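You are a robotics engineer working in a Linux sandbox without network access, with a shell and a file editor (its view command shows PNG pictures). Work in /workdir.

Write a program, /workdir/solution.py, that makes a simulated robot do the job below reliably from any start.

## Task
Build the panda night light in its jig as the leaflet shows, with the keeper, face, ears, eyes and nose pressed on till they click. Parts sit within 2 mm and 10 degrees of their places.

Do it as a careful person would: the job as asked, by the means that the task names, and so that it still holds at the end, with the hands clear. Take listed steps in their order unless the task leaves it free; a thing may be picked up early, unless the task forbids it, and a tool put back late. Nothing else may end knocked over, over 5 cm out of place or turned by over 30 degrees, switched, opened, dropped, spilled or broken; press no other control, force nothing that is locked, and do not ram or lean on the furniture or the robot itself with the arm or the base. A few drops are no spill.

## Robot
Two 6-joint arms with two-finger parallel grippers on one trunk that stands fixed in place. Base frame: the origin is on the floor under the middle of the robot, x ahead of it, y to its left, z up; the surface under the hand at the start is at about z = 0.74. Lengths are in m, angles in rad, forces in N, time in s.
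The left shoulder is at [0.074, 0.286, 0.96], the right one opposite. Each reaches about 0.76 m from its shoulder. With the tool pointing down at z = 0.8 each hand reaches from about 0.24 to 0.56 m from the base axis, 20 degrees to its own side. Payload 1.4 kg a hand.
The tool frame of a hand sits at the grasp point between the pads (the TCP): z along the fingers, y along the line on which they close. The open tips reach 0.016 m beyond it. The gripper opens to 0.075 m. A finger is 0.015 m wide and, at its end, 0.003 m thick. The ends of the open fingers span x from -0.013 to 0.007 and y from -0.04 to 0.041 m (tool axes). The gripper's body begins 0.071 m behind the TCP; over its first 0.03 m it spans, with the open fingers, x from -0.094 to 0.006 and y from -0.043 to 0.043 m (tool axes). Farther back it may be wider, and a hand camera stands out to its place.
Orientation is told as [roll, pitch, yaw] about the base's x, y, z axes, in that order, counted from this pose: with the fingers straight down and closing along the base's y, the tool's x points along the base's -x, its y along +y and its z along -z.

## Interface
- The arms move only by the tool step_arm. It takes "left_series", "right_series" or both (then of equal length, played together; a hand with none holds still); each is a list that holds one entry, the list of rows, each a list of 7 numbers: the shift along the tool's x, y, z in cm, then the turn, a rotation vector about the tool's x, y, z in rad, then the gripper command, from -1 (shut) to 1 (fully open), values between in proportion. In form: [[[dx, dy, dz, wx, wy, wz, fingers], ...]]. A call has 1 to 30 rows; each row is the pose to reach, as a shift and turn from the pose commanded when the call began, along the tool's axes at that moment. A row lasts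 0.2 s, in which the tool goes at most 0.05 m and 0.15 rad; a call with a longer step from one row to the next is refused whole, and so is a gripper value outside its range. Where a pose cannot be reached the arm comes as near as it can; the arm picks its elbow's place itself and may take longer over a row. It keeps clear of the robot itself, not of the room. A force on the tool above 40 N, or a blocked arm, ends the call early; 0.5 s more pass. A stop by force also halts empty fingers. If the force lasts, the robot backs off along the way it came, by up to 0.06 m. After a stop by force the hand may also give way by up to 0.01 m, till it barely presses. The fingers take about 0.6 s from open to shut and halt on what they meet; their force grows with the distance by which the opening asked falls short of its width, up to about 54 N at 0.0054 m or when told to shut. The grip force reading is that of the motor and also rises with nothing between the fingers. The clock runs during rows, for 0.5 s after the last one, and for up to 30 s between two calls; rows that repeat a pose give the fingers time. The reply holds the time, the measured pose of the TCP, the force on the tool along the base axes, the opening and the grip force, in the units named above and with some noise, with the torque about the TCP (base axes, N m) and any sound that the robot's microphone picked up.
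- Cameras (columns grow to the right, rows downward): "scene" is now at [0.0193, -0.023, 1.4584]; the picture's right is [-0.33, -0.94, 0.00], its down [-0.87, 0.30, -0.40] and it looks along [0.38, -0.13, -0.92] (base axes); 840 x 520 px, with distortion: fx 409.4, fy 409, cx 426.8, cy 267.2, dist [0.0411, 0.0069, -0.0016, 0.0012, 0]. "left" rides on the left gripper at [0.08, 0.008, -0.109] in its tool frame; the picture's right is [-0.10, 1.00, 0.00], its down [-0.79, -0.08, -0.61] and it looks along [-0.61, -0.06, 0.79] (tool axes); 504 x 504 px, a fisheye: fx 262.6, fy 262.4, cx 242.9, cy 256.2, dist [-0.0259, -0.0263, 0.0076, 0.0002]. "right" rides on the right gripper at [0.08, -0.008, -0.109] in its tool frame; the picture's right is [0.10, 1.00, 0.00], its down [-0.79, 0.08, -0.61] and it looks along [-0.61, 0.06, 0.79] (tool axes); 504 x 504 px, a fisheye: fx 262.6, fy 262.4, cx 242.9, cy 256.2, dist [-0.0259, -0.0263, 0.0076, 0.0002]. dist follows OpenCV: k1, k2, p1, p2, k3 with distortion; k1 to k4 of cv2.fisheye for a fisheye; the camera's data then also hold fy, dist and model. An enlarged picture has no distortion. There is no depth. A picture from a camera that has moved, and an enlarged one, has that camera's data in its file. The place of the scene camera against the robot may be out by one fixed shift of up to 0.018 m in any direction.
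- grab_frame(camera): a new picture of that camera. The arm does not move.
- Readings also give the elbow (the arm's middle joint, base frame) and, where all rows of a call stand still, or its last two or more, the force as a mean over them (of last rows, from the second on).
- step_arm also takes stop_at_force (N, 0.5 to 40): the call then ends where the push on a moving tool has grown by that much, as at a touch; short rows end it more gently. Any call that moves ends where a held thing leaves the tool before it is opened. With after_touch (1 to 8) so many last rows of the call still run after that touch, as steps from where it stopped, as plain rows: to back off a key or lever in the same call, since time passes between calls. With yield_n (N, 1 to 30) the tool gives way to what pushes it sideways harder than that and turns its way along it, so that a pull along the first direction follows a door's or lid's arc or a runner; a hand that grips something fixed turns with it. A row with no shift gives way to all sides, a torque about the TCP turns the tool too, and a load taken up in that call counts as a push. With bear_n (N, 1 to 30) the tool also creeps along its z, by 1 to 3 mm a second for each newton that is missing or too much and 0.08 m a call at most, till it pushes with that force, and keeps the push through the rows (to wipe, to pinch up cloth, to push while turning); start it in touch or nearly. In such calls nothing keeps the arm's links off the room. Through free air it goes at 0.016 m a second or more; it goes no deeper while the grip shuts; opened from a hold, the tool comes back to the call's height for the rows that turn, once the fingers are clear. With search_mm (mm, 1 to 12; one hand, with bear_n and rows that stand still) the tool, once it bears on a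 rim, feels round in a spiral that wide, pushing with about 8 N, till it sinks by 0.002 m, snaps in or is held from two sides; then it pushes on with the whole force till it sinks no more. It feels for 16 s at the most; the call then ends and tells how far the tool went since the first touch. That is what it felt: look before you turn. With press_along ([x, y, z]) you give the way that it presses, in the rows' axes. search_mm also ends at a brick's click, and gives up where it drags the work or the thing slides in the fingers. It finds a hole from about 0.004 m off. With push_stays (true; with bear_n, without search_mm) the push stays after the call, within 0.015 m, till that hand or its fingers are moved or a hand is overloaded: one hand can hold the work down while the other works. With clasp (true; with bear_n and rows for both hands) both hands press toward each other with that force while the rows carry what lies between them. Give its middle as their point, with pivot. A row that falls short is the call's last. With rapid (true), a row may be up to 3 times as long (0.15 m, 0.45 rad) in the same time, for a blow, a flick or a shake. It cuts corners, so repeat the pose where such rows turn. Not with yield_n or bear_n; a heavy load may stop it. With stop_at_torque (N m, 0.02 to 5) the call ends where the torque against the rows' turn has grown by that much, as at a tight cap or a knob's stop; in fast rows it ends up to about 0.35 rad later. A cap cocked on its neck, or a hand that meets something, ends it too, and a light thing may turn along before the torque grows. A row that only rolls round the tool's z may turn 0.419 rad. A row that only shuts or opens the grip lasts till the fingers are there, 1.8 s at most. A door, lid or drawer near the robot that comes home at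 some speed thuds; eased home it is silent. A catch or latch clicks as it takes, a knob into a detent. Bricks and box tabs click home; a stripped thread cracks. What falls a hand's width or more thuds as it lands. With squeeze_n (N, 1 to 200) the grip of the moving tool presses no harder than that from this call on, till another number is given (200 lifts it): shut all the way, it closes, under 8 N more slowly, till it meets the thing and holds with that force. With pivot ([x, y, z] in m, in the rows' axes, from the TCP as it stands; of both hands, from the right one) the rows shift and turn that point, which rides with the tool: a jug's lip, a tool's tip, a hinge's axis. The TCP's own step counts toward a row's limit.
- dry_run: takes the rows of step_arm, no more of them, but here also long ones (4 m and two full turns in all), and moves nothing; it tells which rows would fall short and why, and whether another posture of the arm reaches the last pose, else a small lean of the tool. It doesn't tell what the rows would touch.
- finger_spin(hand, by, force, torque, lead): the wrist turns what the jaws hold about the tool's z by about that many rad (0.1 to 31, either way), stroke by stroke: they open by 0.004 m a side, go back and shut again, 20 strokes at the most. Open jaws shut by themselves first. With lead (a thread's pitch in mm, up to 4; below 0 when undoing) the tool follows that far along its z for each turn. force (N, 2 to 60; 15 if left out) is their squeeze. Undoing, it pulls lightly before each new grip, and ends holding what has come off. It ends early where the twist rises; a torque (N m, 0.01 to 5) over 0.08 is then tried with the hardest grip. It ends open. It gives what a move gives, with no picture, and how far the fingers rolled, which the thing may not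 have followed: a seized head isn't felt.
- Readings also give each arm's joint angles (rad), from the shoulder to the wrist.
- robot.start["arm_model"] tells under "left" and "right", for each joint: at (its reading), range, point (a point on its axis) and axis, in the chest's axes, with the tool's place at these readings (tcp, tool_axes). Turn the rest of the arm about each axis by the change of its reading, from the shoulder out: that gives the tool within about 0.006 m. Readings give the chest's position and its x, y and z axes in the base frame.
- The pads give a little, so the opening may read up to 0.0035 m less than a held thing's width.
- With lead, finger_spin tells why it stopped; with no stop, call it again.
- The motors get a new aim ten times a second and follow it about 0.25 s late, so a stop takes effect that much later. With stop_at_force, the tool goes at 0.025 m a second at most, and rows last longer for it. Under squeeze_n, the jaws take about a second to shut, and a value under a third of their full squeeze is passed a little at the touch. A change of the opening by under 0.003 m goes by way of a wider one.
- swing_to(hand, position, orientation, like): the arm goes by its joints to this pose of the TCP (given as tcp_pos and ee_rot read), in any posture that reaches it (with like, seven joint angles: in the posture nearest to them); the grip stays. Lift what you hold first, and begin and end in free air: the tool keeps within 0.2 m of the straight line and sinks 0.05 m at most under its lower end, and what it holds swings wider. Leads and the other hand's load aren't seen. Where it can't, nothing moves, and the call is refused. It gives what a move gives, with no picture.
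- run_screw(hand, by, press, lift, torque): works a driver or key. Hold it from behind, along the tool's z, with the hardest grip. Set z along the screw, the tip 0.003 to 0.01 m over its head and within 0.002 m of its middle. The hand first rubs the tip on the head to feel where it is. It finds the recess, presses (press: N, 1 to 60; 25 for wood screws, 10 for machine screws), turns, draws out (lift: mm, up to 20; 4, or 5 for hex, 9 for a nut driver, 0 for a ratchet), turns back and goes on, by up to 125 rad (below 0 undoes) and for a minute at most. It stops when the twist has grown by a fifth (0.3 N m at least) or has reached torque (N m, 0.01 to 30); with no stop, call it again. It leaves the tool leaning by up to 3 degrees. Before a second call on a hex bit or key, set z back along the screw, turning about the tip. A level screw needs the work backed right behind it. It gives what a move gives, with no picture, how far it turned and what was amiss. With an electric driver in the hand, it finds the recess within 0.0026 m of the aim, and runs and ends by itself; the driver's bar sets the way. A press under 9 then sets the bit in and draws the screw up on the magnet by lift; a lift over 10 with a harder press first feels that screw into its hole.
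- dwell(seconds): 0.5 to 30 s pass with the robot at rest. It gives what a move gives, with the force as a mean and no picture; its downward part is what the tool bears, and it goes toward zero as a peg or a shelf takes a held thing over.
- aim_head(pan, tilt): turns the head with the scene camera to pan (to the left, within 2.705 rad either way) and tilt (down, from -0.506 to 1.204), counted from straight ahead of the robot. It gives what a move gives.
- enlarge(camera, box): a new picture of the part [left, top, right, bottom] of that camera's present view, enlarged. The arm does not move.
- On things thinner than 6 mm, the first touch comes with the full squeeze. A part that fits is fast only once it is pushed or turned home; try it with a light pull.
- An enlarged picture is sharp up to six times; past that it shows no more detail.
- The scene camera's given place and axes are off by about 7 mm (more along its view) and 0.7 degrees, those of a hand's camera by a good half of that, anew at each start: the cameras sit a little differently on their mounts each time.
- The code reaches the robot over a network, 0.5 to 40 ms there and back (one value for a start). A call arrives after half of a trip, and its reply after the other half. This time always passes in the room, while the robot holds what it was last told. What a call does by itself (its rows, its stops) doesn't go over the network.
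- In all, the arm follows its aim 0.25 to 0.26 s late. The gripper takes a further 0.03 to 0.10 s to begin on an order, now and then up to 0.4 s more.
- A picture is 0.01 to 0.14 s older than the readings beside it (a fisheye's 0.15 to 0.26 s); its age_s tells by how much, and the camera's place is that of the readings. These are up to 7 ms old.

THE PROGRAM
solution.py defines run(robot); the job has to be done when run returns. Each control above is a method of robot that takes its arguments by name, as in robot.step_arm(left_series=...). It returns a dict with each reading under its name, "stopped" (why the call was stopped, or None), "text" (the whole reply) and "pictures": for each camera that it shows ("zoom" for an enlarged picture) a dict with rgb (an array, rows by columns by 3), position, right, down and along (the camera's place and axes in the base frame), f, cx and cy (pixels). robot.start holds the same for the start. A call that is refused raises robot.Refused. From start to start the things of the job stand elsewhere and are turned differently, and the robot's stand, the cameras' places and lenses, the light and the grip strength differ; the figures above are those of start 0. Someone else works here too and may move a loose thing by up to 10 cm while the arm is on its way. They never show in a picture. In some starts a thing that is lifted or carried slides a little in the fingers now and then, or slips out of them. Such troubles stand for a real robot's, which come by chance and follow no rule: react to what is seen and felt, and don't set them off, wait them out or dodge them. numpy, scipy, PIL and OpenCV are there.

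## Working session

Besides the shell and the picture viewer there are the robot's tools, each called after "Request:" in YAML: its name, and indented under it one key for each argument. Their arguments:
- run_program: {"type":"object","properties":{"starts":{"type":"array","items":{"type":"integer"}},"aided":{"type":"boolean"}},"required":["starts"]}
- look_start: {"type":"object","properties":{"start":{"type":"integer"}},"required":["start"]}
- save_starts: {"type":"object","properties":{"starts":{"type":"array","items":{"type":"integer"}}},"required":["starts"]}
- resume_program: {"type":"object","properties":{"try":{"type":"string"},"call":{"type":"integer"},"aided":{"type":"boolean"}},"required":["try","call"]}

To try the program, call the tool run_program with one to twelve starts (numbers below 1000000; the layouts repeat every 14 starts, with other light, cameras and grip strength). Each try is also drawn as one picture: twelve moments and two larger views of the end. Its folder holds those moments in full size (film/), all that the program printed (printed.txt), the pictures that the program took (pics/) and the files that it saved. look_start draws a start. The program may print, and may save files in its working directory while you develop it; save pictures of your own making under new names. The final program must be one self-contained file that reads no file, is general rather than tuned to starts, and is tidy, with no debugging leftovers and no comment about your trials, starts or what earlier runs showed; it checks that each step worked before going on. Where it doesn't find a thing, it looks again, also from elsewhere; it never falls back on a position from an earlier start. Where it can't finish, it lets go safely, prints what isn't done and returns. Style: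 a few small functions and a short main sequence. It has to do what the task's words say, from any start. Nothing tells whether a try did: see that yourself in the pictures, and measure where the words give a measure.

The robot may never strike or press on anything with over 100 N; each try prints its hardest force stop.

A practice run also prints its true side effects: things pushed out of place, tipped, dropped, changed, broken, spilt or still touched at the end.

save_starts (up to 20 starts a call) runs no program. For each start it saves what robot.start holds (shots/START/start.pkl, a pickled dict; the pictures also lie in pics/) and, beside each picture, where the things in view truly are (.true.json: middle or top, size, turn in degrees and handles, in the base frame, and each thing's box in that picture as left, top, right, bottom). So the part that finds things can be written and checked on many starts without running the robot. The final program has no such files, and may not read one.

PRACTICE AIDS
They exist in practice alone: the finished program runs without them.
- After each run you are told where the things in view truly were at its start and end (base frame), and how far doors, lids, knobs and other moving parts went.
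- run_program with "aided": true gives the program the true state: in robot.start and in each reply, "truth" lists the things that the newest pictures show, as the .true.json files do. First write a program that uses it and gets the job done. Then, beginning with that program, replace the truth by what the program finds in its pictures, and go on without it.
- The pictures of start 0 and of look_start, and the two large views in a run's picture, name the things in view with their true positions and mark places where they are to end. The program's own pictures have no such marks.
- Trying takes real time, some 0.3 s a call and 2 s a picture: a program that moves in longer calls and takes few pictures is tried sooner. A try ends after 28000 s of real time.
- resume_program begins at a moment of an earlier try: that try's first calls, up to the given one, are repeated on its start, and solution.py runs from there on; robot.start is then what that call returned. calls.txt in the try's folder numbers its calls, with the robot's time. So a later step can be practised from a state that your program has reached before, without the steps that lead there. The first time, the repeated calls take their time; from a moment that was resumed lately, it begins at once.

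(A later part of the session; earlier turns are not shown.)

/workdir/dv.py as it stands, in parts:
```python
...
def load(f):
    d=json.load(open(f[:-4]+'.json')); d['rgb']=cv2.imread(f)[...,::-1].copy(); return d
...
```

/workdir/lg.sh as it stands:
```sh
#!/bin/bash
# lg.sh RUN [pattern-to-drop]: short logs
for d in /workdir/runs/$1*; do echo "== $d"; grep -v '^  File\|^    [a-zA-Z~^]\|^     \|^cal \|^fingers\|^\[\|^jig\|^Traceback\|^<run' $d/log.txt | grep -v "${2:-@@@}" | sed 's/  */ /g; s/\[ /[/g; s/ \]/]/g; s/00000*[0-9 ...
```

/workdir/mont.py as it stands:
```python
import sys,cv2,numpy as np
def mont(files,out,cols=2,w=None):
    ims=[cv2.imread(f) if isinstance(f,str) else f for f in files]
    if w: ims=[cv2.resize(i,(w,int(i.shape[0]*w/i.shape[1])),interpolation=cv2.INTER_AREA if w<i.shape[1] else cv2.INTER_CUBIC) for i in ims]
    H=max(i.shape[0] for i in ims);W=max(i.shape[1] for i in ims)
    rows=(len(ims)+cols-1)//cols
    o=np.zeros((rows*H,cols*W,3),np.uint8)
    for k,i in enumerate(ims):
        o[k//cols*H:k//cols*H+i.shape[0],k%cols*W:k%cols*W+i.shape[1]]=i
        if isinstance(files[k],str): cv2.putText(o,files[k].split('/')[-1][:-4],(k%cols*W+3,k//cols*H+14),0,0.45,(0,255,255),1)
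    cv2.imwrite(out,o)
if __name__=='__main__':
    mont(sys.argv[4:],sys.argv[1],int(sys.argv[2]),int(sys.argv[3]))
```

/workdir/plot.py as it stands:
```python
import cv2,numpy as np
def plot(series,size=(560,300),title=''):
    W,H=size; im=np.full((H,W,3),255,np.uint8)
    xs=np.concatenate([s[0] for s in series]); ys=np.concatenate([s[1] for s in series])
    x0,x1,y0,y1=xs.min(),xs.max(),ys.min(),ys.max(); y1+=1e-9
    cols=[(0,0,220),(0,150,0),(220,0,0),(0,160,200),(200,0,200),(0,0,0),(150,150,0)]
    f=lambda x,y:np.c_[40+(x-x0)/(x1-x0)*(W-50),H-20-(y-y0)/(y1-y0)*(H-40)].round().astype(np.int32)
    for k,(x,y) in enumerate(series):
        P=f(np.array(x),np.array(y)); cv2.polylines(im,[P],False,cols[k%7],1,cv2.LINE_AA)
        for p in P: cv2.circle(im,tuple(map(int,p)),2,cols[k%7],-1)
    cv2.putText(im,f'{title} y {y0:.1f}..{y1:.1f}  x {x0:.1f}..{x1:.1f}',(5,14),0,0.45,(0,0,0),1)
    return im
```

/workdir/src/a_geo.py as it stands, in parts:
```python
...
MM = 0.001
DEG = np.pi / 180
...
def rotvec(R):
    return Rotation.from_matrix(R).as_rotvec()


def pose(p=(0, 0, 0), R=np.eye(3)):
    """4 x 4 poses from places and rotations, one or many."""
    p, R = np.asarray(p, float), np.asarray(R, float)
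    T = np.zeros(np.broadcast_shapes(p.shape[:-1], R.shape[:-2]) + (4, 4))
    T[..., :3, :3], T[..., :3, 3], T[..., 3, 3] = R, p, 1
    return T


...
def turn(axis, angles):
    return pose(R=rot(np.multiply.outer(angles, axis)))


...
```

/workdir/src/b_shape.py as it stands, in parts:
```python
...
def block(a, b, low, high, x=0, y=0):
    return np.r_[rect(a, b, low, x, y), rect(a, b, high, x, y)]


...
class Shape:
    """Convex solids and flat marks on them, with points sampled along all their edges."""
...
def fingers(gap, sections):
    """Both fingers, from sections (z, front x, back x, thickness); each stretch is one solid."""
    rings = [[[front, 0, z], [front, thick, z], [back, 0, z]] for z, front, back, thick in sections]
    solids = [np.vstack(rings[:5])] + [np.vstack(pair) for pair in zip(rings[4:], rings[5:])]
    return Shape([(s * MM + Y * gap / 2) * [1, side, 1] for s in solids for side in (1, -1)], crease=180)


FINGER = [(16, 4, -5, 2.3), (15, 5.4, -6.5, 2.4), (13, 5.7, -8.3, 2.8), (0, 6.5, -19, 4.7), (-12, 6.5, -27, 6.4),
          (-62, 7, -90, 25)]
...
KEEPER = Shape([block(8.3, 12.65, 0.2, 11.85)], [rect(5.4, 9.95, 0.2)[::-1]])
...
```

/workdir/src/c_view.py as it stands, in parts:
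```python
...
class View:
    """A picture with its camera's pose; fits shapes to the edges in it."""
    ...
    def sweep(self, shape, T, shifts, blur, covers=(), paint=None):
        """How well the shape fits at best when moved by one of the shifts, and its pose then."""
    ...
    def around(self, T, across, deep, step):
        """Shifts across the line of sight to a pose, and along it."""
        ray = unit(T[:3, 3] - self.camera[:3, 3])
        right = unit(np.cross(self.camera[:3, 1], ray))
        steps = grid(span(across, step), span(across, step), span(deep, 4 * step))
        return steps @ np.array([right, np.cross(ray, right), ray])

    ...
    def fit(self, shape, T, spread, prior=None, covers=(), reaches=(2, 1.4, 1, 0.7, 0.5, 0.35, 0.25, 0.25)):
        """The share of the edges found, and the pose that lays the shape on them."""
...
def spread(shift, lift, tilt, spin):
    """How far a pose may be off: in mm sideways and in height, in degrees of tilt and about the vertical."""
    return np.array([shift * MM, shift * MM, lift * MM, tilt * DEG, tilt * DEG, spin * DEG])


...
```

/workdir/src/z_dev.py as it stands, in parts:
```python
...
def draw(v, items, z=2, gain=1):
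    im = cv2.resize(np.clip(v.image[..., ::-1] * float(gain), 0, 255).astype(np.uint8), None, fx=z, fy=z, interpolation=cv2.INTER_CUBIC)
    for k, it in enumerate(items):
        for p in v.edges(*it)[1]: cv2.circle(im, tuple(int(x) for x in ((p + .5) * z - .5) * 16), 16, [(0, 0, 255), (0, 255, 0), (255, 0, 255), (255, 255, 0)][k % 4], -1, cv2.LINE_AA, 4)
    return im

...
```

```bash
cd /workdir && ./lg.sh 027_start30 '^seen\|^  left' | cut -c1-140 | tail -32; ./lg.sh 027_start32 '^seen\|^  left\|^  held\|^  gap\|^inspect' | cut -c1-140 | head -70
```

```text
 PECK 2 depth 12.4 17.4 shift [-2.47 -0.63 1.65]
 held 0.32 [0.04 -0.01 0.04 0.1 -0.15 -0.15]
 sight [0.58 0.7] seat [-2.37 -1.45 -0.2] part [-2.41 -0.18 2.13 0.06 -2.19 0.9]
 sits 0.76 [0.07 -0.22 -0.44 -1.64 -0.31 -0.83]
DONE blade 0 340.2
inspect keeper 0.8 [-143.88 75.3 -25.04] tilt 27
PLAN keeper 5.7 right seat lean [17.28 22.5] grip [-1.74 -0. 20.45] 0.0258 endtilt 0 t 354.6
 text 363.1 right hand out of reach, approached as far as the arm can: row 10 (row 10: the arm would meet the robot's body; short by 0.015 m
 text 364.6 right hand out of reach, approached as far as the arm can: row 1 (row 1: the arm would meet the robot's body; short by 0.004 m a
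 text 366.3 right hand out of reach, approached as far as the arm can: row 2 (row 2: the arm would meet the robot's body; short by 0.004 m a
 text 371.7 right hand out of reach, approached as far as the arm can: row 2 (row 2: the arm would meet the robot's body; short by 0.006 m a
 pick 0.75 [2.97 -2.27 -4.35 -0.12 -0.82 -0.71] 0.0378
 text 378.5 right hand out of reach, approached as far as the arm can: row 1 (row 1: the arm would meet the robot's body; short by 0.007 m a
 gap 0.0251 0.0258 41.4
 held 0.48 [-2.1 0.04 -1.77 0.12 7.25 0.01]
 sight [0.54 0.68] seat [-2.39 -1.22 -0.97] part [2.94 1.68 20.3 0.56 6.92 -0.63]
 press 10 z 793.4 [-1.3, -0.3, 14.1]
 PECK 0 depth 8.0 7.0 shift [0. 0. 0.]
 held 0.6 [-0.5 0.1 -0.66 -0.19 -2.43 -0.02]
 sight [0.5 0.55] seat [-2.41 -1.24 -0.48] part [-0.05 -0.6 2.12 -0.21 -3.04 -0.15]
 press 14 z 792.6 [-1.2, -0.5, 19.2]
 press 18 z 790.5 [-3.4, -1.9, 25.8]
 press 22 z 785.4 [-3.4, -0.7, 28.0]
 press 25 z 784.2 [-4.0, -1.9, 33.9]
 lost 0.2879162513619102 0.16287337935735402
TROUBLE the work is not to be seen in the jig
 lost 0.2910797316229927 0.16325395420132846
TROUBLE the work is not to be seen in the jig
 lost 0.1962942156672772 0.1651729302900703
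TROUBLE the work is not to be seen in the jig
 lost 0.28764523092575367 0.16408010595385625
TROUBLE the work is not to be seen in the jig
== /workdir/runs/027_start32
PLAN blade 4.2 left seat lean [14.98 15.] grip [0.04 0. 18.86] 0.0058 endtilt 0 t 146.4
 pick 0.76 [-1.76 4.42 0.11 0.6 -0.01 1.64] 0.0108
 sight [0.62 0.74] seat [-0.71 -1.32 2.66] part [1.96 0.32 22.95 -0.33 -0.8 0.4]
 PECK 0 depth 2.6 4.2 shift [0. 0. 0.]
 sight [0.55 0.72] seat [-0.45 -0.88 2.18] part [0.08 -0.4 14.69 -0.52 -0.31 -0.19]
 press 8 z 785.6 [3.6, -2.4, 13.8]
 PECK 1 depth 5.7 17.0 shift [1.66 0.2 -1.98]
 sight [0.59 0.71] seat [-0.77 -1.19 1.99] part [0.67 -0.29 -0.26 -0.39 0.7 -0.56]
 sits 0.77 [0.26 -0.24 -0.14 -0.91 -0.28 0.43]
DONE blade 0 212.5
PLAN blade 5.5 left seat lean [14.98 15.] grip [0.04 0. 18.86] 0.0058 endtilt 0 t 227.9
 pick 0.79 [-0.94 3.26 1.27 0.09 0.07 1.67] 0.0218
 sight [0.57 0.73] seat [1.13 1.52 2.93] part [-0.63 -1.68 21.83 0.31 1.8 -0.3]
 PECK 0 depth 0.7 0.9 shift [0. 0. 0.]
 sight [0.58 0.73] seat [0.83 1.22 2.15] part [-0.51 -0.28 18.16 -0.71 -0.51 0.]
 press 8 z 786.7 [2.1, -1.5, 10.5]
 PECK 1 depth 9.7 18.5 shift [0.4 0.35 -0.12]
 sight [0.5 0.72] seat [-0.29 -0.68 1.93] part [-0.08 -0.06 0.28 -0.6 0.83 -0.94]
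 sits 0.79 [0.32 -0.25 -0.12 0.24 0.22 0.33]
DONE blade 0 293.9
PLAN keeper 16.6 left mat lean [0.29 0.26] grip [-4. 0. 18.9] 0.0258 endtilt 0 t 309.8
 pick 1.01 [-2.01 0.27 2.03 -0.17 -0.23 -0.02] 0.0308
TROUBLE the fingers do not get round the keeper
PLAN keeper 21.1 left mat lean [7.52 22.5] grip [1.23 0. 18.85] 0.017 endtilt 30 t 373.6
 pick 0.93 [-2.58 -0.48 1.2 -0.5 -0.89 -0.05] 0.022
TROUBLE the fingers do not get round the keeper
PLAN keeper 49.0 left mat lean [7.92 7.5] grip [-4.77 -0. 7.15] 0.0258 endtilt 180 t 442.0
 pick 1.04 [-1.11 2.31 0.93 -2.37 -0.99 0.66] 0.0293
PLAN keeper 29.7 left mat lean [44.69 30.] grip [0.17 0. 8.83] 0.0258 endtilt 105 t 520.3
 pick 0.99 [4.84 -3.03 2.37 0.27 -0.74 -0.62] 0.0328
TROUBLE the part is not firmly between the fingers
PLAN keeper 17.7 right mat lean [22.58 37.5] grip [-6.45 -0. 15.26] 0.0258 endtilt 30 t 137.7
 pick 1.05 [-3.05 -0.22 -0.11 -1.53 0.56 0.33] 0.0348
PLAN keeper 6.0 right seat lean [22.18 22.5] grip [-1.74 0. 20.45] 0.0258 endtilt 0 t 714.4
 pick 1.0 [-1.7 -0.11 -0.87 -0.57 -0.78 0.4] 0.0328
 sight [0.59 0.71] seat [0.95 -1.7 0.16] part [-1.13 2.75 15.79 0.08 -0.39 -0.15]
 text 772.1 heard: snap
 press 10 z 786.5 [2.2, 1.2, 15.6]
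 PECK 0 depth 6.9 7.9 shift [0. 0. 0.]
DONE keeper 1 777.1
PLAN circuit board 1.8 left seat lean [7.33 7.5] grip [1.07 0. 22.04] 0.0131 endtilt 0 t 792.5
 pick 1.0 [-0.85 0.67 1.55 0.35 0.11 0.2] 0.0251
 sight [0.37 0.13] seat [-0.13 -2.63 1.85] part [-1.13 4. 11.1 -0.28 -0.71 0.82]
 press 7 z 787.2 [0.8, 0.1, 6.7]
 PECK 0 depth 4.8 20.1 shift [0. 0. 0.]
 sight [0.36 0.14] seat [0.37 -0.59 1.29] part [-8.49 0.23 -14.16 -0.19 1.34 -0.58]
 press 7 z 787.0 [-2.8, 2.0, 7.2]
 PECK 1 depth 5.0 20.4 shift [0. 0. 0.]
 sight [0.37 0.13] seat [-0.23 -0.93 0.73] part [-8.45 -0.12 -14.07 0. 1.04 -0.52]
 press 7 z 787.3 [0.8, -1.8, 5.9]
 PECK 2 depth 4.0 20.1 shift [0. 0. 0.]
 sight [0.35 0.13] seat [-0.34 -1.52 1.19] part [-8.38 0.27 -14.04 0.08 1.14 -0.57]
 press 7 z 786.8 [-4.6, 5.1, 7.0]
 PECK 3 depth 4.3 20.4 shift [0. 0. 0.]
 sight [0.36 0.14] seat [-0.4 -1.31 1.02] part [-8.23 0.1 -13.93 0.15 0.98 -0.76]
 sight [0.38 0.11] seat [-0.34 -2.22 1.94] part [-0.96 0.14 12.25 0.59 -0.49 -0.71]
 press 7 z 786.2 [-2.0, 2.1, 6.7]
 PECK 4 depth 6.5 20.7 shift [0. 0. 0.]
 sight [0.34 0.13] seat [0.07 -0.76 0.82] part [-8.19 1.79 -14.42 0.22 -0.29 -0.52]
 press 7 z 786.7 [-0.3, 0.3, 5.2]
 PECK 5 depth 4.0 20.5 shift [0. 0. 0.]
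 sight [0.34 0.13] seat [-0.08 -1.19 1.01] part [-8.32 1.15 -14.41 0.15 -0.4 -0.42]
 press 7 z 786.6 [1.0, -0.7, 7.7]
 PECK 6 depth 4.4 20.4 shift [0. 0. 0.]
 sight [0.34 0.12] seat [-0.43 -1.51 1.14] part [-8.33 0.62 -14.4 0.02 -0.38 -0.81]
 press 7 z 786.5 [-0.2, -0.9, 6.7]
 PECK 7 depth 3.4 20.7 shift [0. 0. 0.]
 sight [0.33 0.14] seat [0.06 -0.53 0.92] part [-8.33 0.59 -14.28 0.12 -0.37 -0.96]
 sight [0.38 0.13] seat [-0.13 -2.69 1.83] part [-1.45 1.21 12.53 0.42 -1.76 -0.47]
```

```bash
cd /workdir && cat runs/027_start37/log.txt runs/027_start35/log.txt | grep 'text\|^cal\|^jig\|fingers' | cut -c1-330; ls runs/027_start30/*.jpg | tail -9; ls runs/027_start32/*.jpg | sed -n 12,36p | xargs -n1 basename | tr '\n' ' '; grep -n "heard\|text" runs/027_start30/log.txt | tail -3 | cut -c1-400
```

```text
jig 0.7857091367181718 [334.78 -24.23 769.03  -0.24  -0.2   -0.66]
fingers 0.6502852388098554 [-3.73  0.47  1.39]
cal left 0.64 [-1.28 32.12  0.92  2.17  2.   -0.55]
cal left 0.72 [ 5.7   0.75 -2.07 -0.02 -0.2   0.59]
cal left 0.69 [ 2.8   1.18  3.76  0.72  0.35 -0.04]
cal left 0.65 [ 2.31 -0.82 -0.68  0.53 -0.64 -0.06]
cal left 0.67 [ 2.27 -0.24  1.59 -0.27  0.53  0.24]
cal left 0.63 [ 0.42 -0.44 -0.59 -0.2   0.26  0.02]
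cal left 0.77 [ 0.23  0.67  1.56  0.05  0.43 -0.08]
fingers 0.5680728994390979 [-3.49 -0.03  7.33]
cal right 0.72 [ 2.38 32.17  6.67  1.94 -1.77  0.77]
cal right 0.76 [ 0.82 -2.25  2.01  0.05 -0.67 -0.69]
cal right 0.76 [-0.79 -0.24  2.27  0.08 -0.08 -0.1 ]
   text 99.1 right hand out of reach, approached as far as the arm can: row 7 (row 7: the arm would meet the robot's body; short by 0.002 m and 0.052 rad)
jig 0.7174496356765584 [ 434.94 -103.51  789.13   -0.07   -0.39   -0.21]
fingers 0.632646270457224 [ 1.77  3.4  -2.25]
cal left 0.69 [  0.58   0.22 -17.2   -0.35   1.79   2.3 ]
cal left 0.7 [ 1.5  -0.07 -5.62  0.17  0.48  0.15]
cal left 0.72 [ 0.74 -4.65  3.17  0.03 -0.88 -0.05]
cal left 0.79 [ 2.32  1.22  2.74  0.15  0.4  -0.16]
cal left 0.69 [ 2.78 -0.45  1.37 -0.6   0.1  -0.04]
cal left 0.63 [-0.62  0.44 -0.84  0.01  0.27 -0.55]
cal left 0.67 [ 0.4  -0.2  -0.58 -0.82  0.01 -0.11]
fingers 0.6573555861776311 [-3.27 -2.11  6.71]
cal right 0.73 [ -1.14   5.5  -14.52   1.53   0.31  -0.77]
cal right 0.77 [ 2.17 -6.21 -1.9   0.21  0.19 -0.05]
   text 86.0 right hand out of reach, approached as far as the arm can: row 21 (row 21: the arm would meet the robot's body; short by 0.005 m and 0.157 rad)
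runs/027_start30/v017_sits.jpg
runs/027_start30/v018_inspect.jpg
runs/027_start30/v019_pick.jpg
runs/027_start30/v020_sight.jpg
runs/027_start30/v021_sight.jpg
runs/027_start30/v022_lost.jpg
runs/027_start30/v023_lost.jpg
runs/027_start30/v024_lost.jpg
runs/027_start30/v025_lost.jpg
v012_sight.jpg v013_sight.jpg v014_sits.jpg v015_inspect.jpg v016_pick.jpg v017_inspect.jpg v018_pick.jpg v019_inspect.jpg v020_pick.jpg v021_inspect.jpg v022_pick.jpg v023_inspect.jpg v024_pick.jpg v025_inspect.jpg v026_pick.jpg v027_sight.jpg v028_inspect.jpg v029_pick.jpg v030_sight.jpg v031_sight.jpg v032_sight.jpg v033_sight.jpg v034_sight.jpg v035_sight.jpg v036_sight.jpg 69:   text 366.3 right hand out of reach, approached as far as the arm can: row 2 (row 2: the arm would meet the robot's body; short by 0.004 m and 0.0 rad)
70:   text 371.7 right hand out of reach, approached as far as the arm can: row 2 (row 2: the arm would meet the robot's body; short by 0.006 m and 0.0 rad)
73:   text 378.5 right hand out of reach, approached as far as the arm can: row 1 (row 1: the arm would meet the robot's body; short by 0.007 m and 0.017 rad)
```

```bash
cd /workdir && python3 mont.py m.png 4 400 runs/027_start30/v019_pick.jpg runs/027_start30/v020_sight.jpg runs/027_start30/v021_sight.jpg runs/027_start30/v022_lost.jpg runs/027_start32/v016_pick.jpg runs/027_start32/v018_pick.jpg runs/027_start32/v026_pick.jpg runs/027_start32/v027_sight.jpg; sed -n '/^PLAN keeper/,/^PLAN circ/p' runs/027_start32/log.txt | grep 'left \[\|gap\|held\|inspect' | head -24 | tr '\n' ';' | sed 's/  */ /g'; tail -25 runs/027_start30/calls.txt | tr '\n' ';'
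```

```text
 left [ 0.14 -0.46 -8.79]; left [-0.24 -0.47 -8.89]; left [ 0.02 -0.15 -9.09];inspect keeper 0.98 [ 24.9 167.68 -20.52] tilt 0; left [ 1.17 2.61 -1.39]; left [ -2. 4.56 -10.67]; left [ -0.51 -2.37 -10.83];inspect keeper 1.08 [ 24.02 160.45 -7.89] tilt 179; left [-0.46 0.15 -2.8 ]; left [-0.97 -0.75 -1.82]; gap 0.0251 0.0258 42.1;inspect keeper 1.09 [-98.36 9.49 -7.54] tilt 180; left [-1.92 1.36 -3.07]; left [ 0.31 -0.18 -2.94]; left [ 1.23 -1.1 -2.34]; gap 0.0113 0.0258 43.2;inspect keeper 1.08 [-107.06 11. -11.19] tilt 90; left [-0.7 0.75 0.22]; gap 0.025 0.0258 40.9;inspect keeper 1.02 [-98.38 13.27 -18.83] tilt 0; left [ 0.52 -0.19 -0.86]; gap 0.0248 0.0258 39.2; held 0.85 [-0.37 0.32 0.03 0.21 -0.16 -0.18];inspect circuit board 1.07 [-72.22 131.52 -12.96] tilt 0;154 387.2 s step_arm;155 393.8 s step_arm;156 397.5 s step_arm;157 401.4 s step_arm;158 401.5 s enlarge;159 408.5 s step_arm;160 409.2 s step_arm;161 411.4 s step_arm;162 412.5 s step_arm;163 412.5 s enlarge;164 415.9 s step_arm;165 417.2 s step_arm;166 418.6 s step_arm;167 419.9 s step_arm;168 421.4 s step_arm;169 422.6 s step_arm;170 424.3 s step_arm;171 433.7 s step_arm;172 433.7 s enlarge;173 435.8 s step_arm;174 435.9 s enlarge;175 437.9 s step_arm;176 437.9 s enlarge;177 440.1 s step_arm;178 440.1 s enlarge;
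```

View /workdir/m.png

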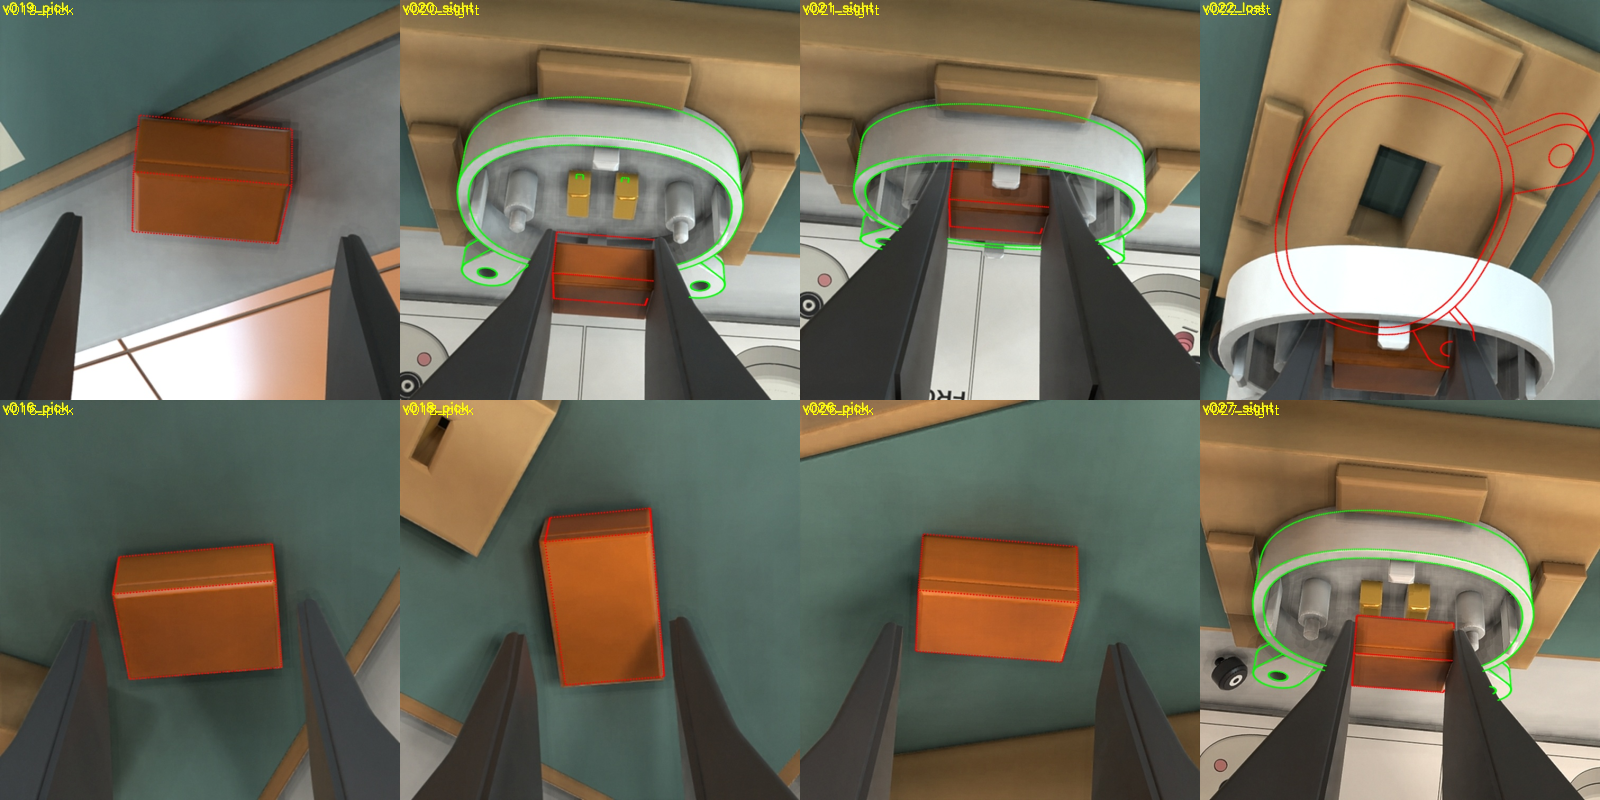

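```bash
cd /workdir && grep -h '^fingers' runs/027_start3[0236]/log.txt; ls runs/027_start32/*fingers.pkl; cat > t16.py <<'EOF'
from dv import *
d='runs/027_start32/'
ims=[]
pic,mount,(T,)=pickle.load(open(sorted(glob.glob(d+'*fingers.pkl'))[0],'rb')); m=pose(-T[:3,3])@mount
ims.append(draw(View(pic,mount),[(fingers(.075,FINGER[:5]),T)],1,1.8))
for f,gap in (('v016_pick',.0308),('v018_pick',.022),('v020_pick',.0293),('v022_pick',.0328),('v009_pick',.0218)):
    if not os.path.exists(d+f+'.pkl'): continue
    pic,cam,(P,)=pickle.load(open(d+f+'.pkl','rb')); v=View(pic,m); tips=fingers(gap,FINGER[:5])
    T=v.sweep(tips,np.eye(4),v.around(np.eye(4),5*MM,5*MM,.4*MM),.6*MM)[1]
    sh,T=v.fit(tips,T,spread(5,5,.01,.01),reaches=(1,.7,.5,.35,.25)); print(f,sh,T[:3,3]/MM,'part in tool',(m@inv(cam)@P)[:3,3]/MM)
    ims.append(draw(v,[(tips,np.eye(4)),(tips,T)],1,1.8))
mont(ims,'m.png',3)
EOF
python3 t16.py
```

```text
fingers 0.6022048891335252 [3.79 3.46 0.7 ]
fingers 0.6610149734409513 [-3.01 -3.48  3.25]
fingers 0.5604766623648939 [-1.34 -2.7  -4.25]
fingers 0.6545708618511272 [-1.19  3.25 -2.22]
fingers 0.6473601426037383 [0.77 2.48 3.43]
fingers 0.6543939402281828 [ 6.17  0.18 -0.51]
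fingers 0.6806630566902764 [-0.43 -2.14 -3.98]
fingers 0.6248969806554541 [ 0.79  1.66 -1.15]
runs/027_start32/v001_fingers.pkl
runs/027_start32/v002_fingers.pkl
v016_pick 0.43943156939181466 [ 0.36 -0.2  -0.56] part in tool [-2.59 -0.59 32.7 ]
v018_pick 0.45085734128184446 [ 1.41  0.04 -2.54] part in tool [ 1.45  0.73 34.04]
v020_pick 0.42621967361593305 [-0.5  -0.27  0.62] part in tool [-1.15  0.85 21.58]
v022_pick 0.4251050929096412 [ 0.08 -0.1  -0.39] part in tool [-3.04  9.29 16.77]
```

View /workdir/m.png

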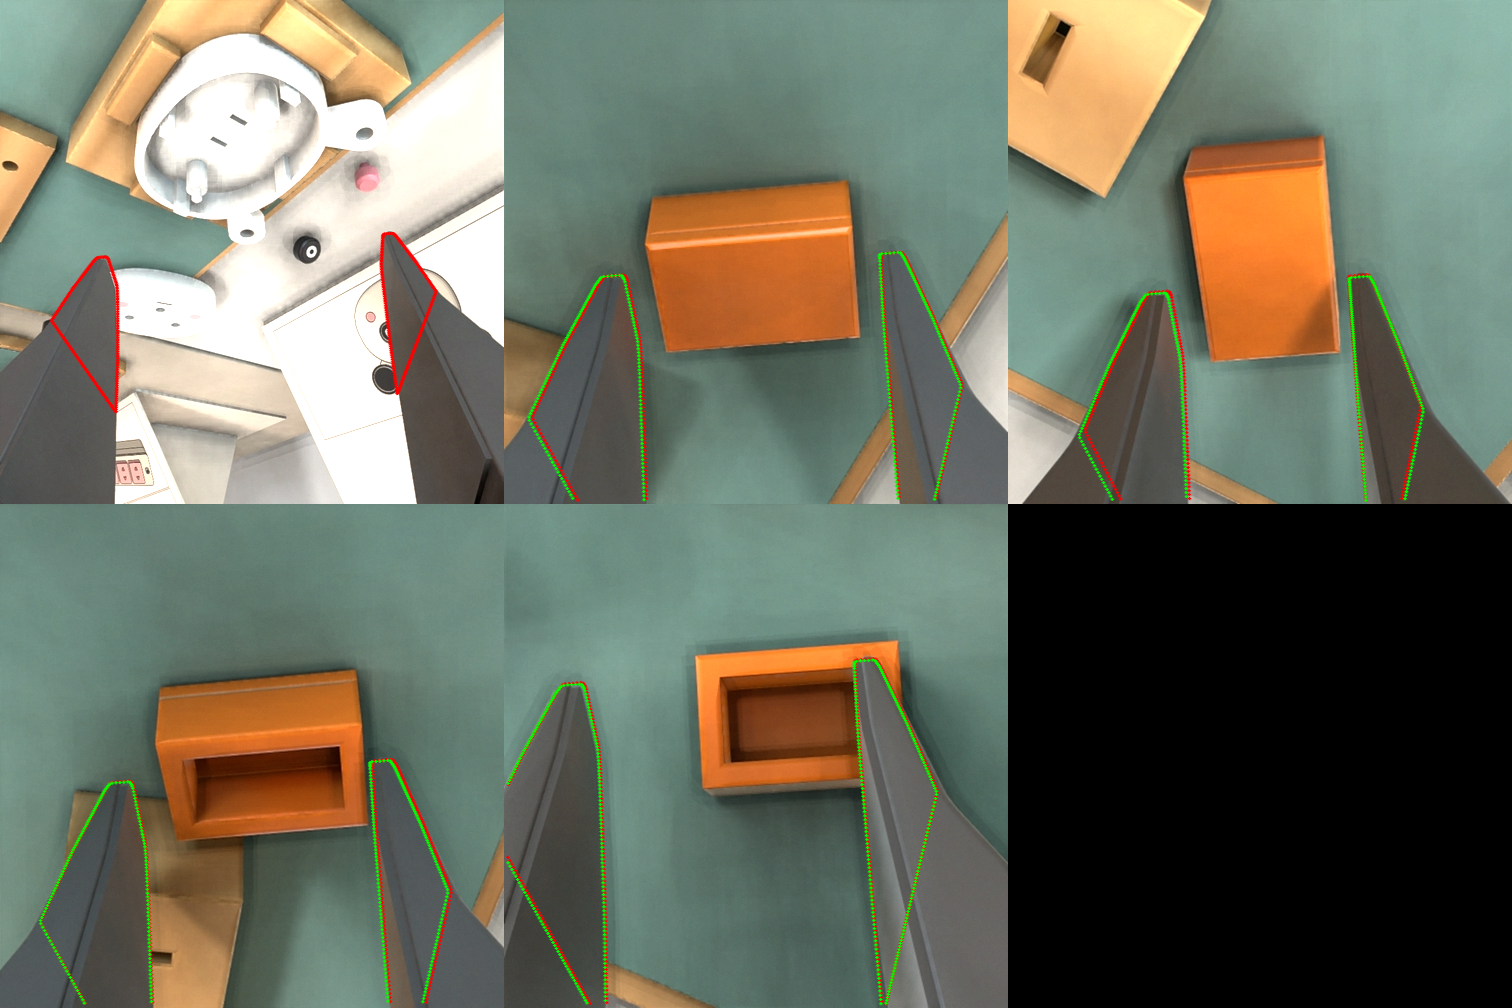

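```bash
cd /workdir && grep '^jig\|^inspect keeper' runs/027_start32/log.txt | head -3; cat > t16.py <<'EOF'
from dv import *
d='runs/027_start32/'
l=[x for x in open(d+'log.txt') if x.startswith('jig')][0]; j=np.array(l[l.index('[')+1:l.index(']')].split(),float); J=pose(j[:3]*MM)@turn(Z,j[5]*DEG)
pic,mount,(T,)=pickle.load(open(sorted(glob.glob(d+'*fingers.pkl'))[0],'rb')); m=pose(-T[:3,3])@mount
ims=[]
for f in ('v015_inspect','v016_pick','v017_inspect','v018_pick'):
    pic,cam,(P,)=pickle.load(open(d+f+'.pkl','rb')); v=View(pic,cam)
    print(f,(inv(J)@P)[:3,3]/MM,rotvec((inv(J)@P)[:3,:3])/DEG,'tool',(inv(J)@cam@inv(m))[:3].round(3))
    ims.append(draw(v,[(Shape([block(11.4,31.5,-20,-2.4,10,115)]),J),(KEEPER,P)],1,1.5))
mont(ims,'m.png',4)
EOF
python3 t16.py
```

```text
jig 0.7744262233437627 [496.99 -10.99 765.11   0.24  -0.33  -0.25]
inspect keeper 0.99 [ 33.46 170.89 -20.68] tilt 0
inspect keeper 0.98 [ 24.9  167.68 -20.52] tilt 0
v015_inspect [ 33.46 170.89 -20.68] [  0.09   0.14 117.81] tool [[ 0.23  0.97 -0.08  0.04]
 [ 0.9  -0.25 -0.36  0.19]
 [-0.37  0.01 -0.93  0.05]]
v016_pick [ 31.45 171.14 -18.65] [ -0.16  -0.22 -62.21] tool [[-0.47  0.88  0.    0.03]
 [ 0.88  0.47  0.    0.17]
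 [ 0.    0.   -1.    0.01]]
v017_inspect [ 24.9  167.68 -20.52] [ -0.02   0.04 126.42] tool [[ 0.23  0.97 -0.08  0.03]
 [ 0.9  -0.25 -0.36  0.18]
 [-0.37  0.01 -0.93  0.05]]
v018_pick [ 22.32 167.19 -19.32] [ -0.07  -1.08 -53.64] tool [[-0.8  -0.59 -0.1   0.03]
 [-0.59  0.81 -0.08  0.17]
 [ 0.13 -0.   -0.99  0.01]]
```

View /workdir/m.png

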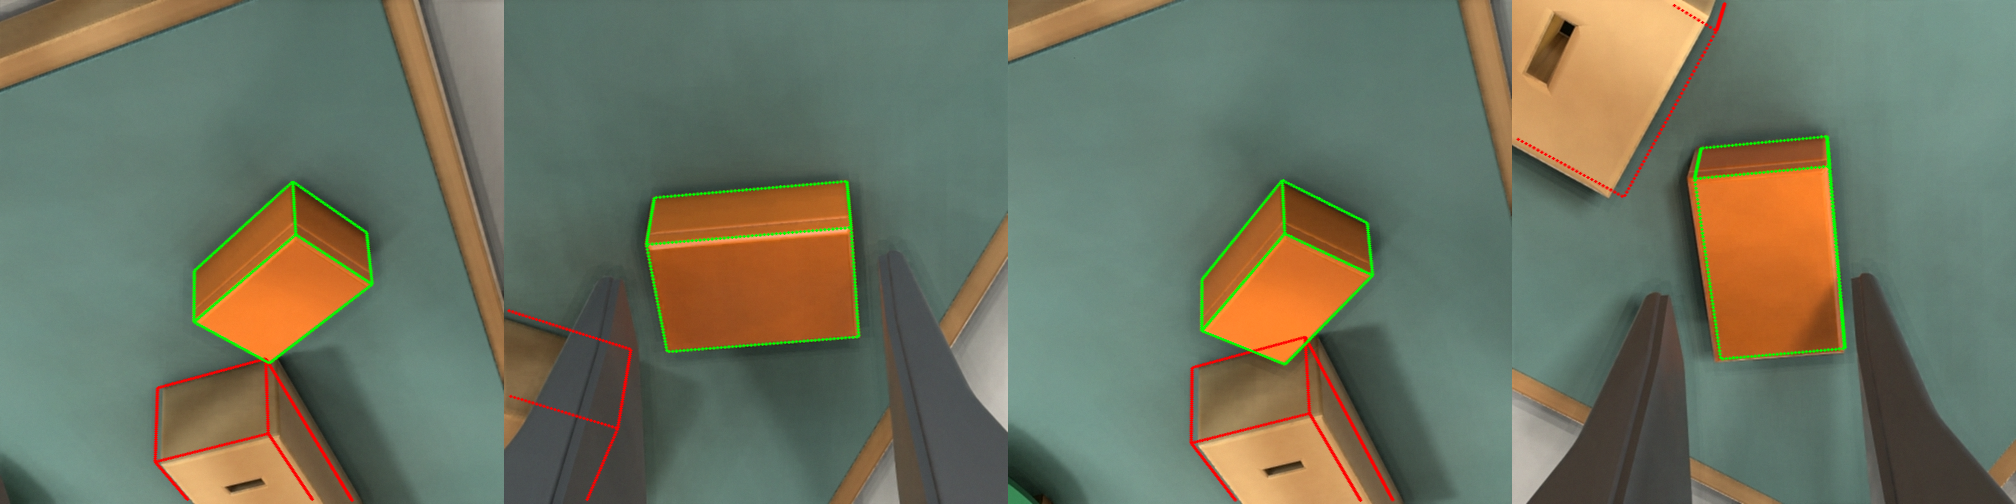

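```bash
cd /workdir && ls runs/027_start35 runs/024*/ | head -40 | tr '\n' ' '; echo; grep -l 024 *.py; ./lg.sh 027_start36 '^seen\|^  left\|^  held\|^  gap\|^inspect\|^  press\|^  sight\|^  pick' | cut -c1-110 | awk '/^  PECK|^ PECK/{n++; if(n>3 && n%6) next} /PLAN/{n=0} {print}' | head -120
```

```text
runs/024_start9/: calls.txt dry.pkl film film.png log.txt pics printed.txt solution.py  runs/027_start35: calls.txt film film.png log.txt pics printed.txt solution.py v001_fingers.jpg v001_fingers.pkl v002_fingers.jpg v002_fingers.pkl 
t13.py
== /workdir/runs/027_start36
PLAN blade 2.8 left seat lean [7.5 7.5] grip [-0.48 0. 18.97] 0.0058 endtilt 0 t 128.7
 PECK 0 depth 9.4 17.3 shift [0. 0. 0.]
 sits 0.64 [0.55 -0.53 -0.41 -1.77 -1.25 0.03]
DONE blade 0 188.8
PLAN blade 1.9 right seat lean [0.26 0.26] grip [-4. 0. 19.] 0.01 endtilt 0 t 199.6
 PECK 0 depth 13.1 19.7 shift [0. 0. 0.]
 sits 0.59 [-0.26 -0.58 -0.5 -1.73 -1.01 0.5]
DONE blade 0 282.2
PLAN keeper 11.3 left mat lean [7.82 7.5] grip [-4.77 0. 18.85] 0.0258 endtilt 0 t 297.2
PLAN keeper 2.7 right seat lean [7.2 7.5] grip [1.23 0. 18.85] 0.017 endtilt 0 t 288.2
 text 415.9 heard: snap
 PECK 0 depth 9.6 8.2 shift [0. 0. 0.]
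DONE keeper 1 420.6
PLAN circuit board 1.4 left seat lean [0.91 0.26] grip [-4. 0. 22.1] 0.0131 endtilt 0 t 435.6
 PECK 0 depth 0.3 0.7 shift [0. 0. 0.]
 PECK 1 depth 2.4 6.5 shift [-1.38 3.39 0.25]
 sits 1.06 [0.1 -0.26 0.2 0.03 -0.55 0.13]
DONE circuit board 0 513.8
PLAN face 1.1 right seat lean [0.62 0.26] grip [-1. 0. 18.6] 0.06 endtilt 0 t 525.0
 text 603.2 heard: snap
 PECK 0 depth 4.8 4.8 shift [0. 0. 0.]
DONE face 1 608.3
PLAN ear 0.5 right seat lean [0.33 0.26] grip [2. 0. 17.35] 0.022 endtilt 0 t 619.3
 hold 5.3 0.0 1.7 [-18. 0. 30.4] [0.55 -0.19 -0.81] [-0. -0. -1.]
 text 679.8 left hand out of reach, approached as far as the arm can: row 15 (row 15: the arm would meet the o
 text 681.2 the left forearm leant on something, up to 23 N
 text 681.2 stopped (right hand): the arm was blocked; the commanded pose is now the measured one
 text 682.0 left hand out of reach, approached as far as the arm can: row 1 (row 1: the arm would meet the oth
 text 682.0 the right forearm leant on something, up to 4 N
 holding [-9.82 26.2 -17.2 5.5 3.53 2.83]
 PECK 0 depth -0.1 5.4 shift [0. 0. 0.]
 text 699.5 heard: snap
 text 707.6 left hand out of reach, approached as far as the arm can: row 6 (row 6: the arm would meet the oth
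TROUBLE swing_to was refused: it found no way there; nothing moved
DONE ear 1 703.9
PLAN ear 1.1 right seat lean [15.09 15.] grip [-2.13 0. 17.2] 0.022 endtilt 0 t 718.4
 hold 2.0 0.3 1.7 [-3. 25. 30.4] [-0.11 -0.57 -0.81] [-0.22 0.13 -0.97]
 text 767.0 left hand out of reach, approached as far as the arm can: row 6 (row 6: the arm would meet the oth
 holding [2.59 -1.9 4.14 -0.28 -0.15 0.17]
 PECK 0 depth 3.0 1.6 shift [0. 0. 0.]
 text 793.2 heard: snap
 PECK 1 depth 6.3 5.0 shift [1.75 -0.03 -2.17]
DONE ear 1 798.3
PLAN eye 2.3 right seat lean [0.29 0.26] grip [-1. -0. 17.9] 0.016 endtilt 0 t 818.2
 PECK 0 depth 4.6 5.3 shift [0. 0. 0.]
 sits 0.63 [1.23 -2.33 1.68 1.01 -0.66 0.02]
PLAN eye 1.9 right seat lean [7.38 7.5] grip [-4.38 0. 17.88] 0.016 endtilt 0 t 901.5
 PECK 0 depth -6.7 -8.2 shift [0. 0. 0.]
 PECK 1 depth -4.6 5.0 shift [0.13 -0.36 2.71]
TROUBLE the eye does not go in
 sits 0.01 [-1.52 2.02 -1.54 -0.86 -0.99 -0.01]
PLAN eye 3.6 right seat lean [21.43 22.5] grip [-5.11 -0. 17.68] 0.016 endtilt 0 t 1015.6
 text 1085.3 heard: snap
 text 1086.5 heard: pop
 PECK 0 depth 5.4 5.4 shift [0. 0. 0.]
 text 1090.2 heard: snap
 text 1091.5 heard: pop
 sits 1.08 [0.42 -0.19 -0.04 -1.54 -0.14 -0.07]
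 text 1123.2 heard: snap
DONE eye 1 1125.2
PLAN eye 12.6 right mat lean [21.43 30.94] grip [-0.8 0. 15.75] 0.016 endtilt 44 t 1271.2
TROUBLE the eye is not where it was
TROUBLE the eye is not to be found
PLAN eye 10.9 right seat lean [47.1 45.] grip [-6.05 0. 17.05] 0.016 endtilt 0 t 2157.2
TROUBLE the eye is not where it was
 sits -0.01 [3.27 -1.03 1.72 0.53 1.04 0.02]
TROUBLE the eye is not to be found
```

```bash
cd /workdir && sed -n '/^PLAN ear 0.5/,/^DONE ear/p' runs/027_start36/log.txt | grep text | cut -c1-260 | head -3;  sed -n '/^PLAN eye 2.3/,$p' runs/027_start36/log.txt | grep -v '^  File\|^    ' | sed 's/  */ /g' | cut -c1-150 | awk 'NR<28 || (NR>44 && NR<64)'; ls runs/027_start36/*.jpg | xargs -n1 basename | sed -n '33,62p' | tr '\n' ' '; cat t13.py
```

```text
   text 679.8 left hand out of reach, approached as far as the arm can: row 15 (row 15: the arm would meet the other arm; short by 0.008 m and 0.035 rad)
   text 681.2 the left forearm leant on something, up to 23 N
   text 681.2 stopped (right hand): the arm was blocked; the commanded pose is now the measured one
PLAN eye 2.3 right seat lean [0.29 0.26] grip [-1. -0. 17.9] 0.016 endtilt 0 t 818.2
 pick 1.01 [ 0.86 -1.4 0.1 0.02 -1.22 0.16] 0.023
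 left [-0.59 1.93 1.11]
 left [-0.11 0.14 -0.49]
 gap 0.0142 0.016 42.9
 held 0.33 [ 0. 0.25 0.15 -0.01 0.6 0. ]
 sight [0.75 0.75] seat [-0.36 -3.23 1.27] part [ 0.11 3.43 11.4 0.39 0.07 2.66]
 press 10 z 821.4 [0.1, 0.5, 13.7]
 PECK 0 depth 4.6 5.3 shift [0. 0. 0.]
 held 0.34 [-0.03 -0.05 -0.06 -0.01 -0.06 0. ]
 sight [0.77 0.77] seat [-0.78 -1.66 1.77] part [ 1.91 0.4 0.43 0.27 -0.09 -0.08]
 press 14 z 820.7 [-0.5, -0.4, 15.2]
 press 18 z 819.2 [-0.1, 0.3, 20.4]
 press 22 z 817.8 [-0.4, -0.9, 26.5]
 press 25 z 815.5 [0.0, -0.4, 27.8]
 sits 0.63 [ 1.23 -2.33 1.68 1.01 -0.66 0.02]
seen pink[34, 195]143 black[-15, -184]204
inspect eye 0.99 [ -19.47 -183.41 -13.94] tilt 0
PLAN eye 1.9 right seat lean [7.38 7.5 ] grip [-4.38 0. 17.88] 0.016 endtilt 0 t 901.5
 pick 0.94 [-0.68 -1.31 0.75 -1.94 0.36 0.12] 0.032
 left [ 0.1 -0.05 0.77]
 gap 0.0154 0.016 36.2
 held 0.62 [-0.02 -0.85 0.18 -0.41 -1.19 -0.07]
 sight [0.78 0.78] seat [ 1.32 -3.14 1.97] part [-1.38 3.32 14.13 0.9 -1.39 2.54]
 press 10 z 834.3 [-2.3, -1.1, 11.4]
 PECK 0 depth -6.7 -8.2 shift [0. 0. 0.]
 held 0.58 [-0.03 0.01 -0.12 -0.18 -0.2 -0.03]
 text 1086.5 heard: pop
 PECK 0 depth 5.4 5.4 shift [0. 0. 0.]
 held 0.77 [-0.08 0.01 -0.05 -0.22 -0.76 -0.09]
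 sight [0.85 0.85] seat [ 0.25 -3.2 1.4 ] part [-0.21 0. 0.23 -0.16 -0.66 0.19]
 text 1090.2 heard: snap
 press 14 z 819.1 [3.2, 0.1, 18.3]
 text 1091.5 heard: pop
 sits 1.08 [ 0.42 -0.19 -0.04 -1.54 -0.14 -0.07]
 text 1123.2 heard: snap
DONE eye 1 1125.2
seen pink[34, 195]145
seen pink[-181, 250]82 pink[-180, 155]84 black[-180, 38]578
inspect ear 0.05 [-188.02 55.43 -20.85] tilt 90
inspect eye 0.01 [-171.11 24.44 -24.56] tilt 70
seen black[-112, -301]40
inspect ear 0.18 [-114.94 -288.16 -18.32] tilt 138
inspect eye 0.08 [-101.73 -288.94 -26.66] tilt 44
seen black[-175, -92]508
inspect eye 0.55 [-170.47 -87.25 -24.13] tilt 90
v033_sight.jpg v034_sight.jpg v035_inspect.jpg v036_pick.jpg v037_sight.jpg v038_sight.jpg v039_sits.jpg v040_inspect.jpg v041_pick.jpg v042_sight.jpg v043_sight.jpg v044_sight.jpg v045_sits.jpg v046_inspect.jpg v047_pick.jpg v048_sight.jpg v049_sight.jpg v050_sits.jpg v051_scan.jpg v052_inspect.jpg v053_inspect.jpg v054_scan.jpg v055_inspect.jpg v056_inspect.jpg v057_scan.jpg v058_inspect.jpg v059_inspect.jpg v060_inspect.jpg v061_pick.jpg v062_scan.jpg from pfit import *
fs=['runs/'+f for f in ('020_start5/v023_inspect.pkl', '020_start8/v023_inspect.pkl', '020_start8/v024_pick.pkl','022_start9/v014_inspect.pkl', '022_start9/v015_pick.pkl')]
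data=[[*load(f),[]] for f in fs]; T0=[d[1] for d in data]
def make(b,h,ct,cb,cv,a=8.5):
    oct_=lambda a,b,z:np.r_[rect(a-cv,b,z),rect(a,b-cv,z)]
    return Shape([np.r_[oct_(a-cb,b-cb,0),oct_(a,b,cb),oct_(a,b,h-ct),oct_(a-ct,b-ct,h)]])
p=search(make,[12.9,11.8,.7,.4,.4],[.25,.3,.3,.2,.2],data,5)
S=make(*p); ims=[]
for (v,T,_),t0 in zip(data,T0):
    print(mm(diff(T,t0)))
    c=(v.pixels(carry(T,KEEPER.middle)[None])[0]*1.3).astype(int); ims.append(cv2.getRectSubPix(draw(v,[(S,T),(KEEPER,t0)],1.3,1.3),(320,340),(float(c[0]),float(c[1]))))
cv2.imwrite('/tmp/m.png',np.hstack(ims))
```

```bash
cd /workdir/runs/027_start36 && python3 ../../mont.py ../../m.png 4 380 v036_pick.jpg v037_sight.jpg v038_sight.jpg v039_sits.jpg v042_sight.jpg v043_sight.jpg v044_sight.jpg v050_sits.jpg v052_inspect.jpg v059_inspect.jpg v060_inspect.jpg v062_scan.jpg; cat ../024_start9/log.txt | head -20 | cut -c1-200; tail -32 ../024_start9/solution.py
```

```text
def mm(d): return np.r_[d[:3] / MM, d[3:] / DEG]
def draw(v, items, z=2, gain=1):
    im = cv2.resize(np.clip(v.image[..., ::-1] * float(gain), 0, 255).astype(np.uint8), None, fx=z, fy=z, interpolation=cv2.INTER_CUBIC)
    for k, it in enumerate(items):
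        for p in v.edges(*it)[1]: cv2.circle(im, tuple(int(x) for x in ((p + .5) * z - .5) * 16), 16, [(0, 0, 255), (0, 255, 0), (255, 0, 255), (255, 255, 0)][k % 4], -1, cv2.LINE_AA, 4)
    return im

def say(*a): print(*a, flush=True)
def TRACE(arm):
    r = arm.reply
    for line in r['text'].split('\n'):
        if not line.startswith(('time', 'left_', 'right_', 'chest', 'head', 'truth')) and line.strip() and 'joints allow' not in line and 'so far' not in line and r['time'] > 0: say('   text', r['time'], line[:150])
SHOT = [0]
def show(tag, v, items):
    SHOT[0] += 1; name = f'v{SHOT[0]:03d}_{tag}'
    im = draw(v, items, 1.5, 1.2); cv2.putText(im, name, (4, 22), 0, .8, (0, 255, 255), 2); cv2.imwrite(name + '.jpg', im)
    pickle.dump((v.picture, v.camera, [it[1] for it in items]), open(name + '.pkl', 'wb'))
import sys
def run(robot):
    sys.stdout = open('log.txt', 'w'); out = []
    arm = Arm(robot, 'right'); arm.swing(arm.chain.inverse(pose((0.33, -0.2, 0.9), DOWN))[0])
    back = inv(arm.chain.forward(arm.aim)[0])
    for opening in (0.075, 0.025):
      arm.grip(opening)
      for yaw, pitch, roll in [(0,0,0),(90,0,0),(-90,0,0),(0,20,0),(0,35,0),(90,0,10),(90,0,-10),(-90,0,10),(-90,0,-10),(90,30,0),(-90,30,0),(90,-30,0),(45,0,0),(-45,0,0),(115,0,0),(-115,20,0)]:
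        R = turn(Z, yaw * DEG) @ turn(Y, pitch * DEG) @ turn(X, roll * DEG) @ pose(R=DOWN)
        Ts = [pose((x, -0.183, 0.775)) @ R for x in np.arange(0.29, 0.145, -0.005)]
        rows = [[*((back @ T)[:3, 3] * 100).tolist(), *rotvec((back @ T)[:3, :3]).tolist(), opening / 0.0375 - 1] for T in Ts]
        try: t = robot.dry_run(right_series=[rows])['text']
        except robot.Refused as e: t = 'refused ' + str(e)
        out.append((opening, yaw, pitch, roll, Ts, t))
    pickle.dump(out, open('dry.pkl', 'wb'))
```

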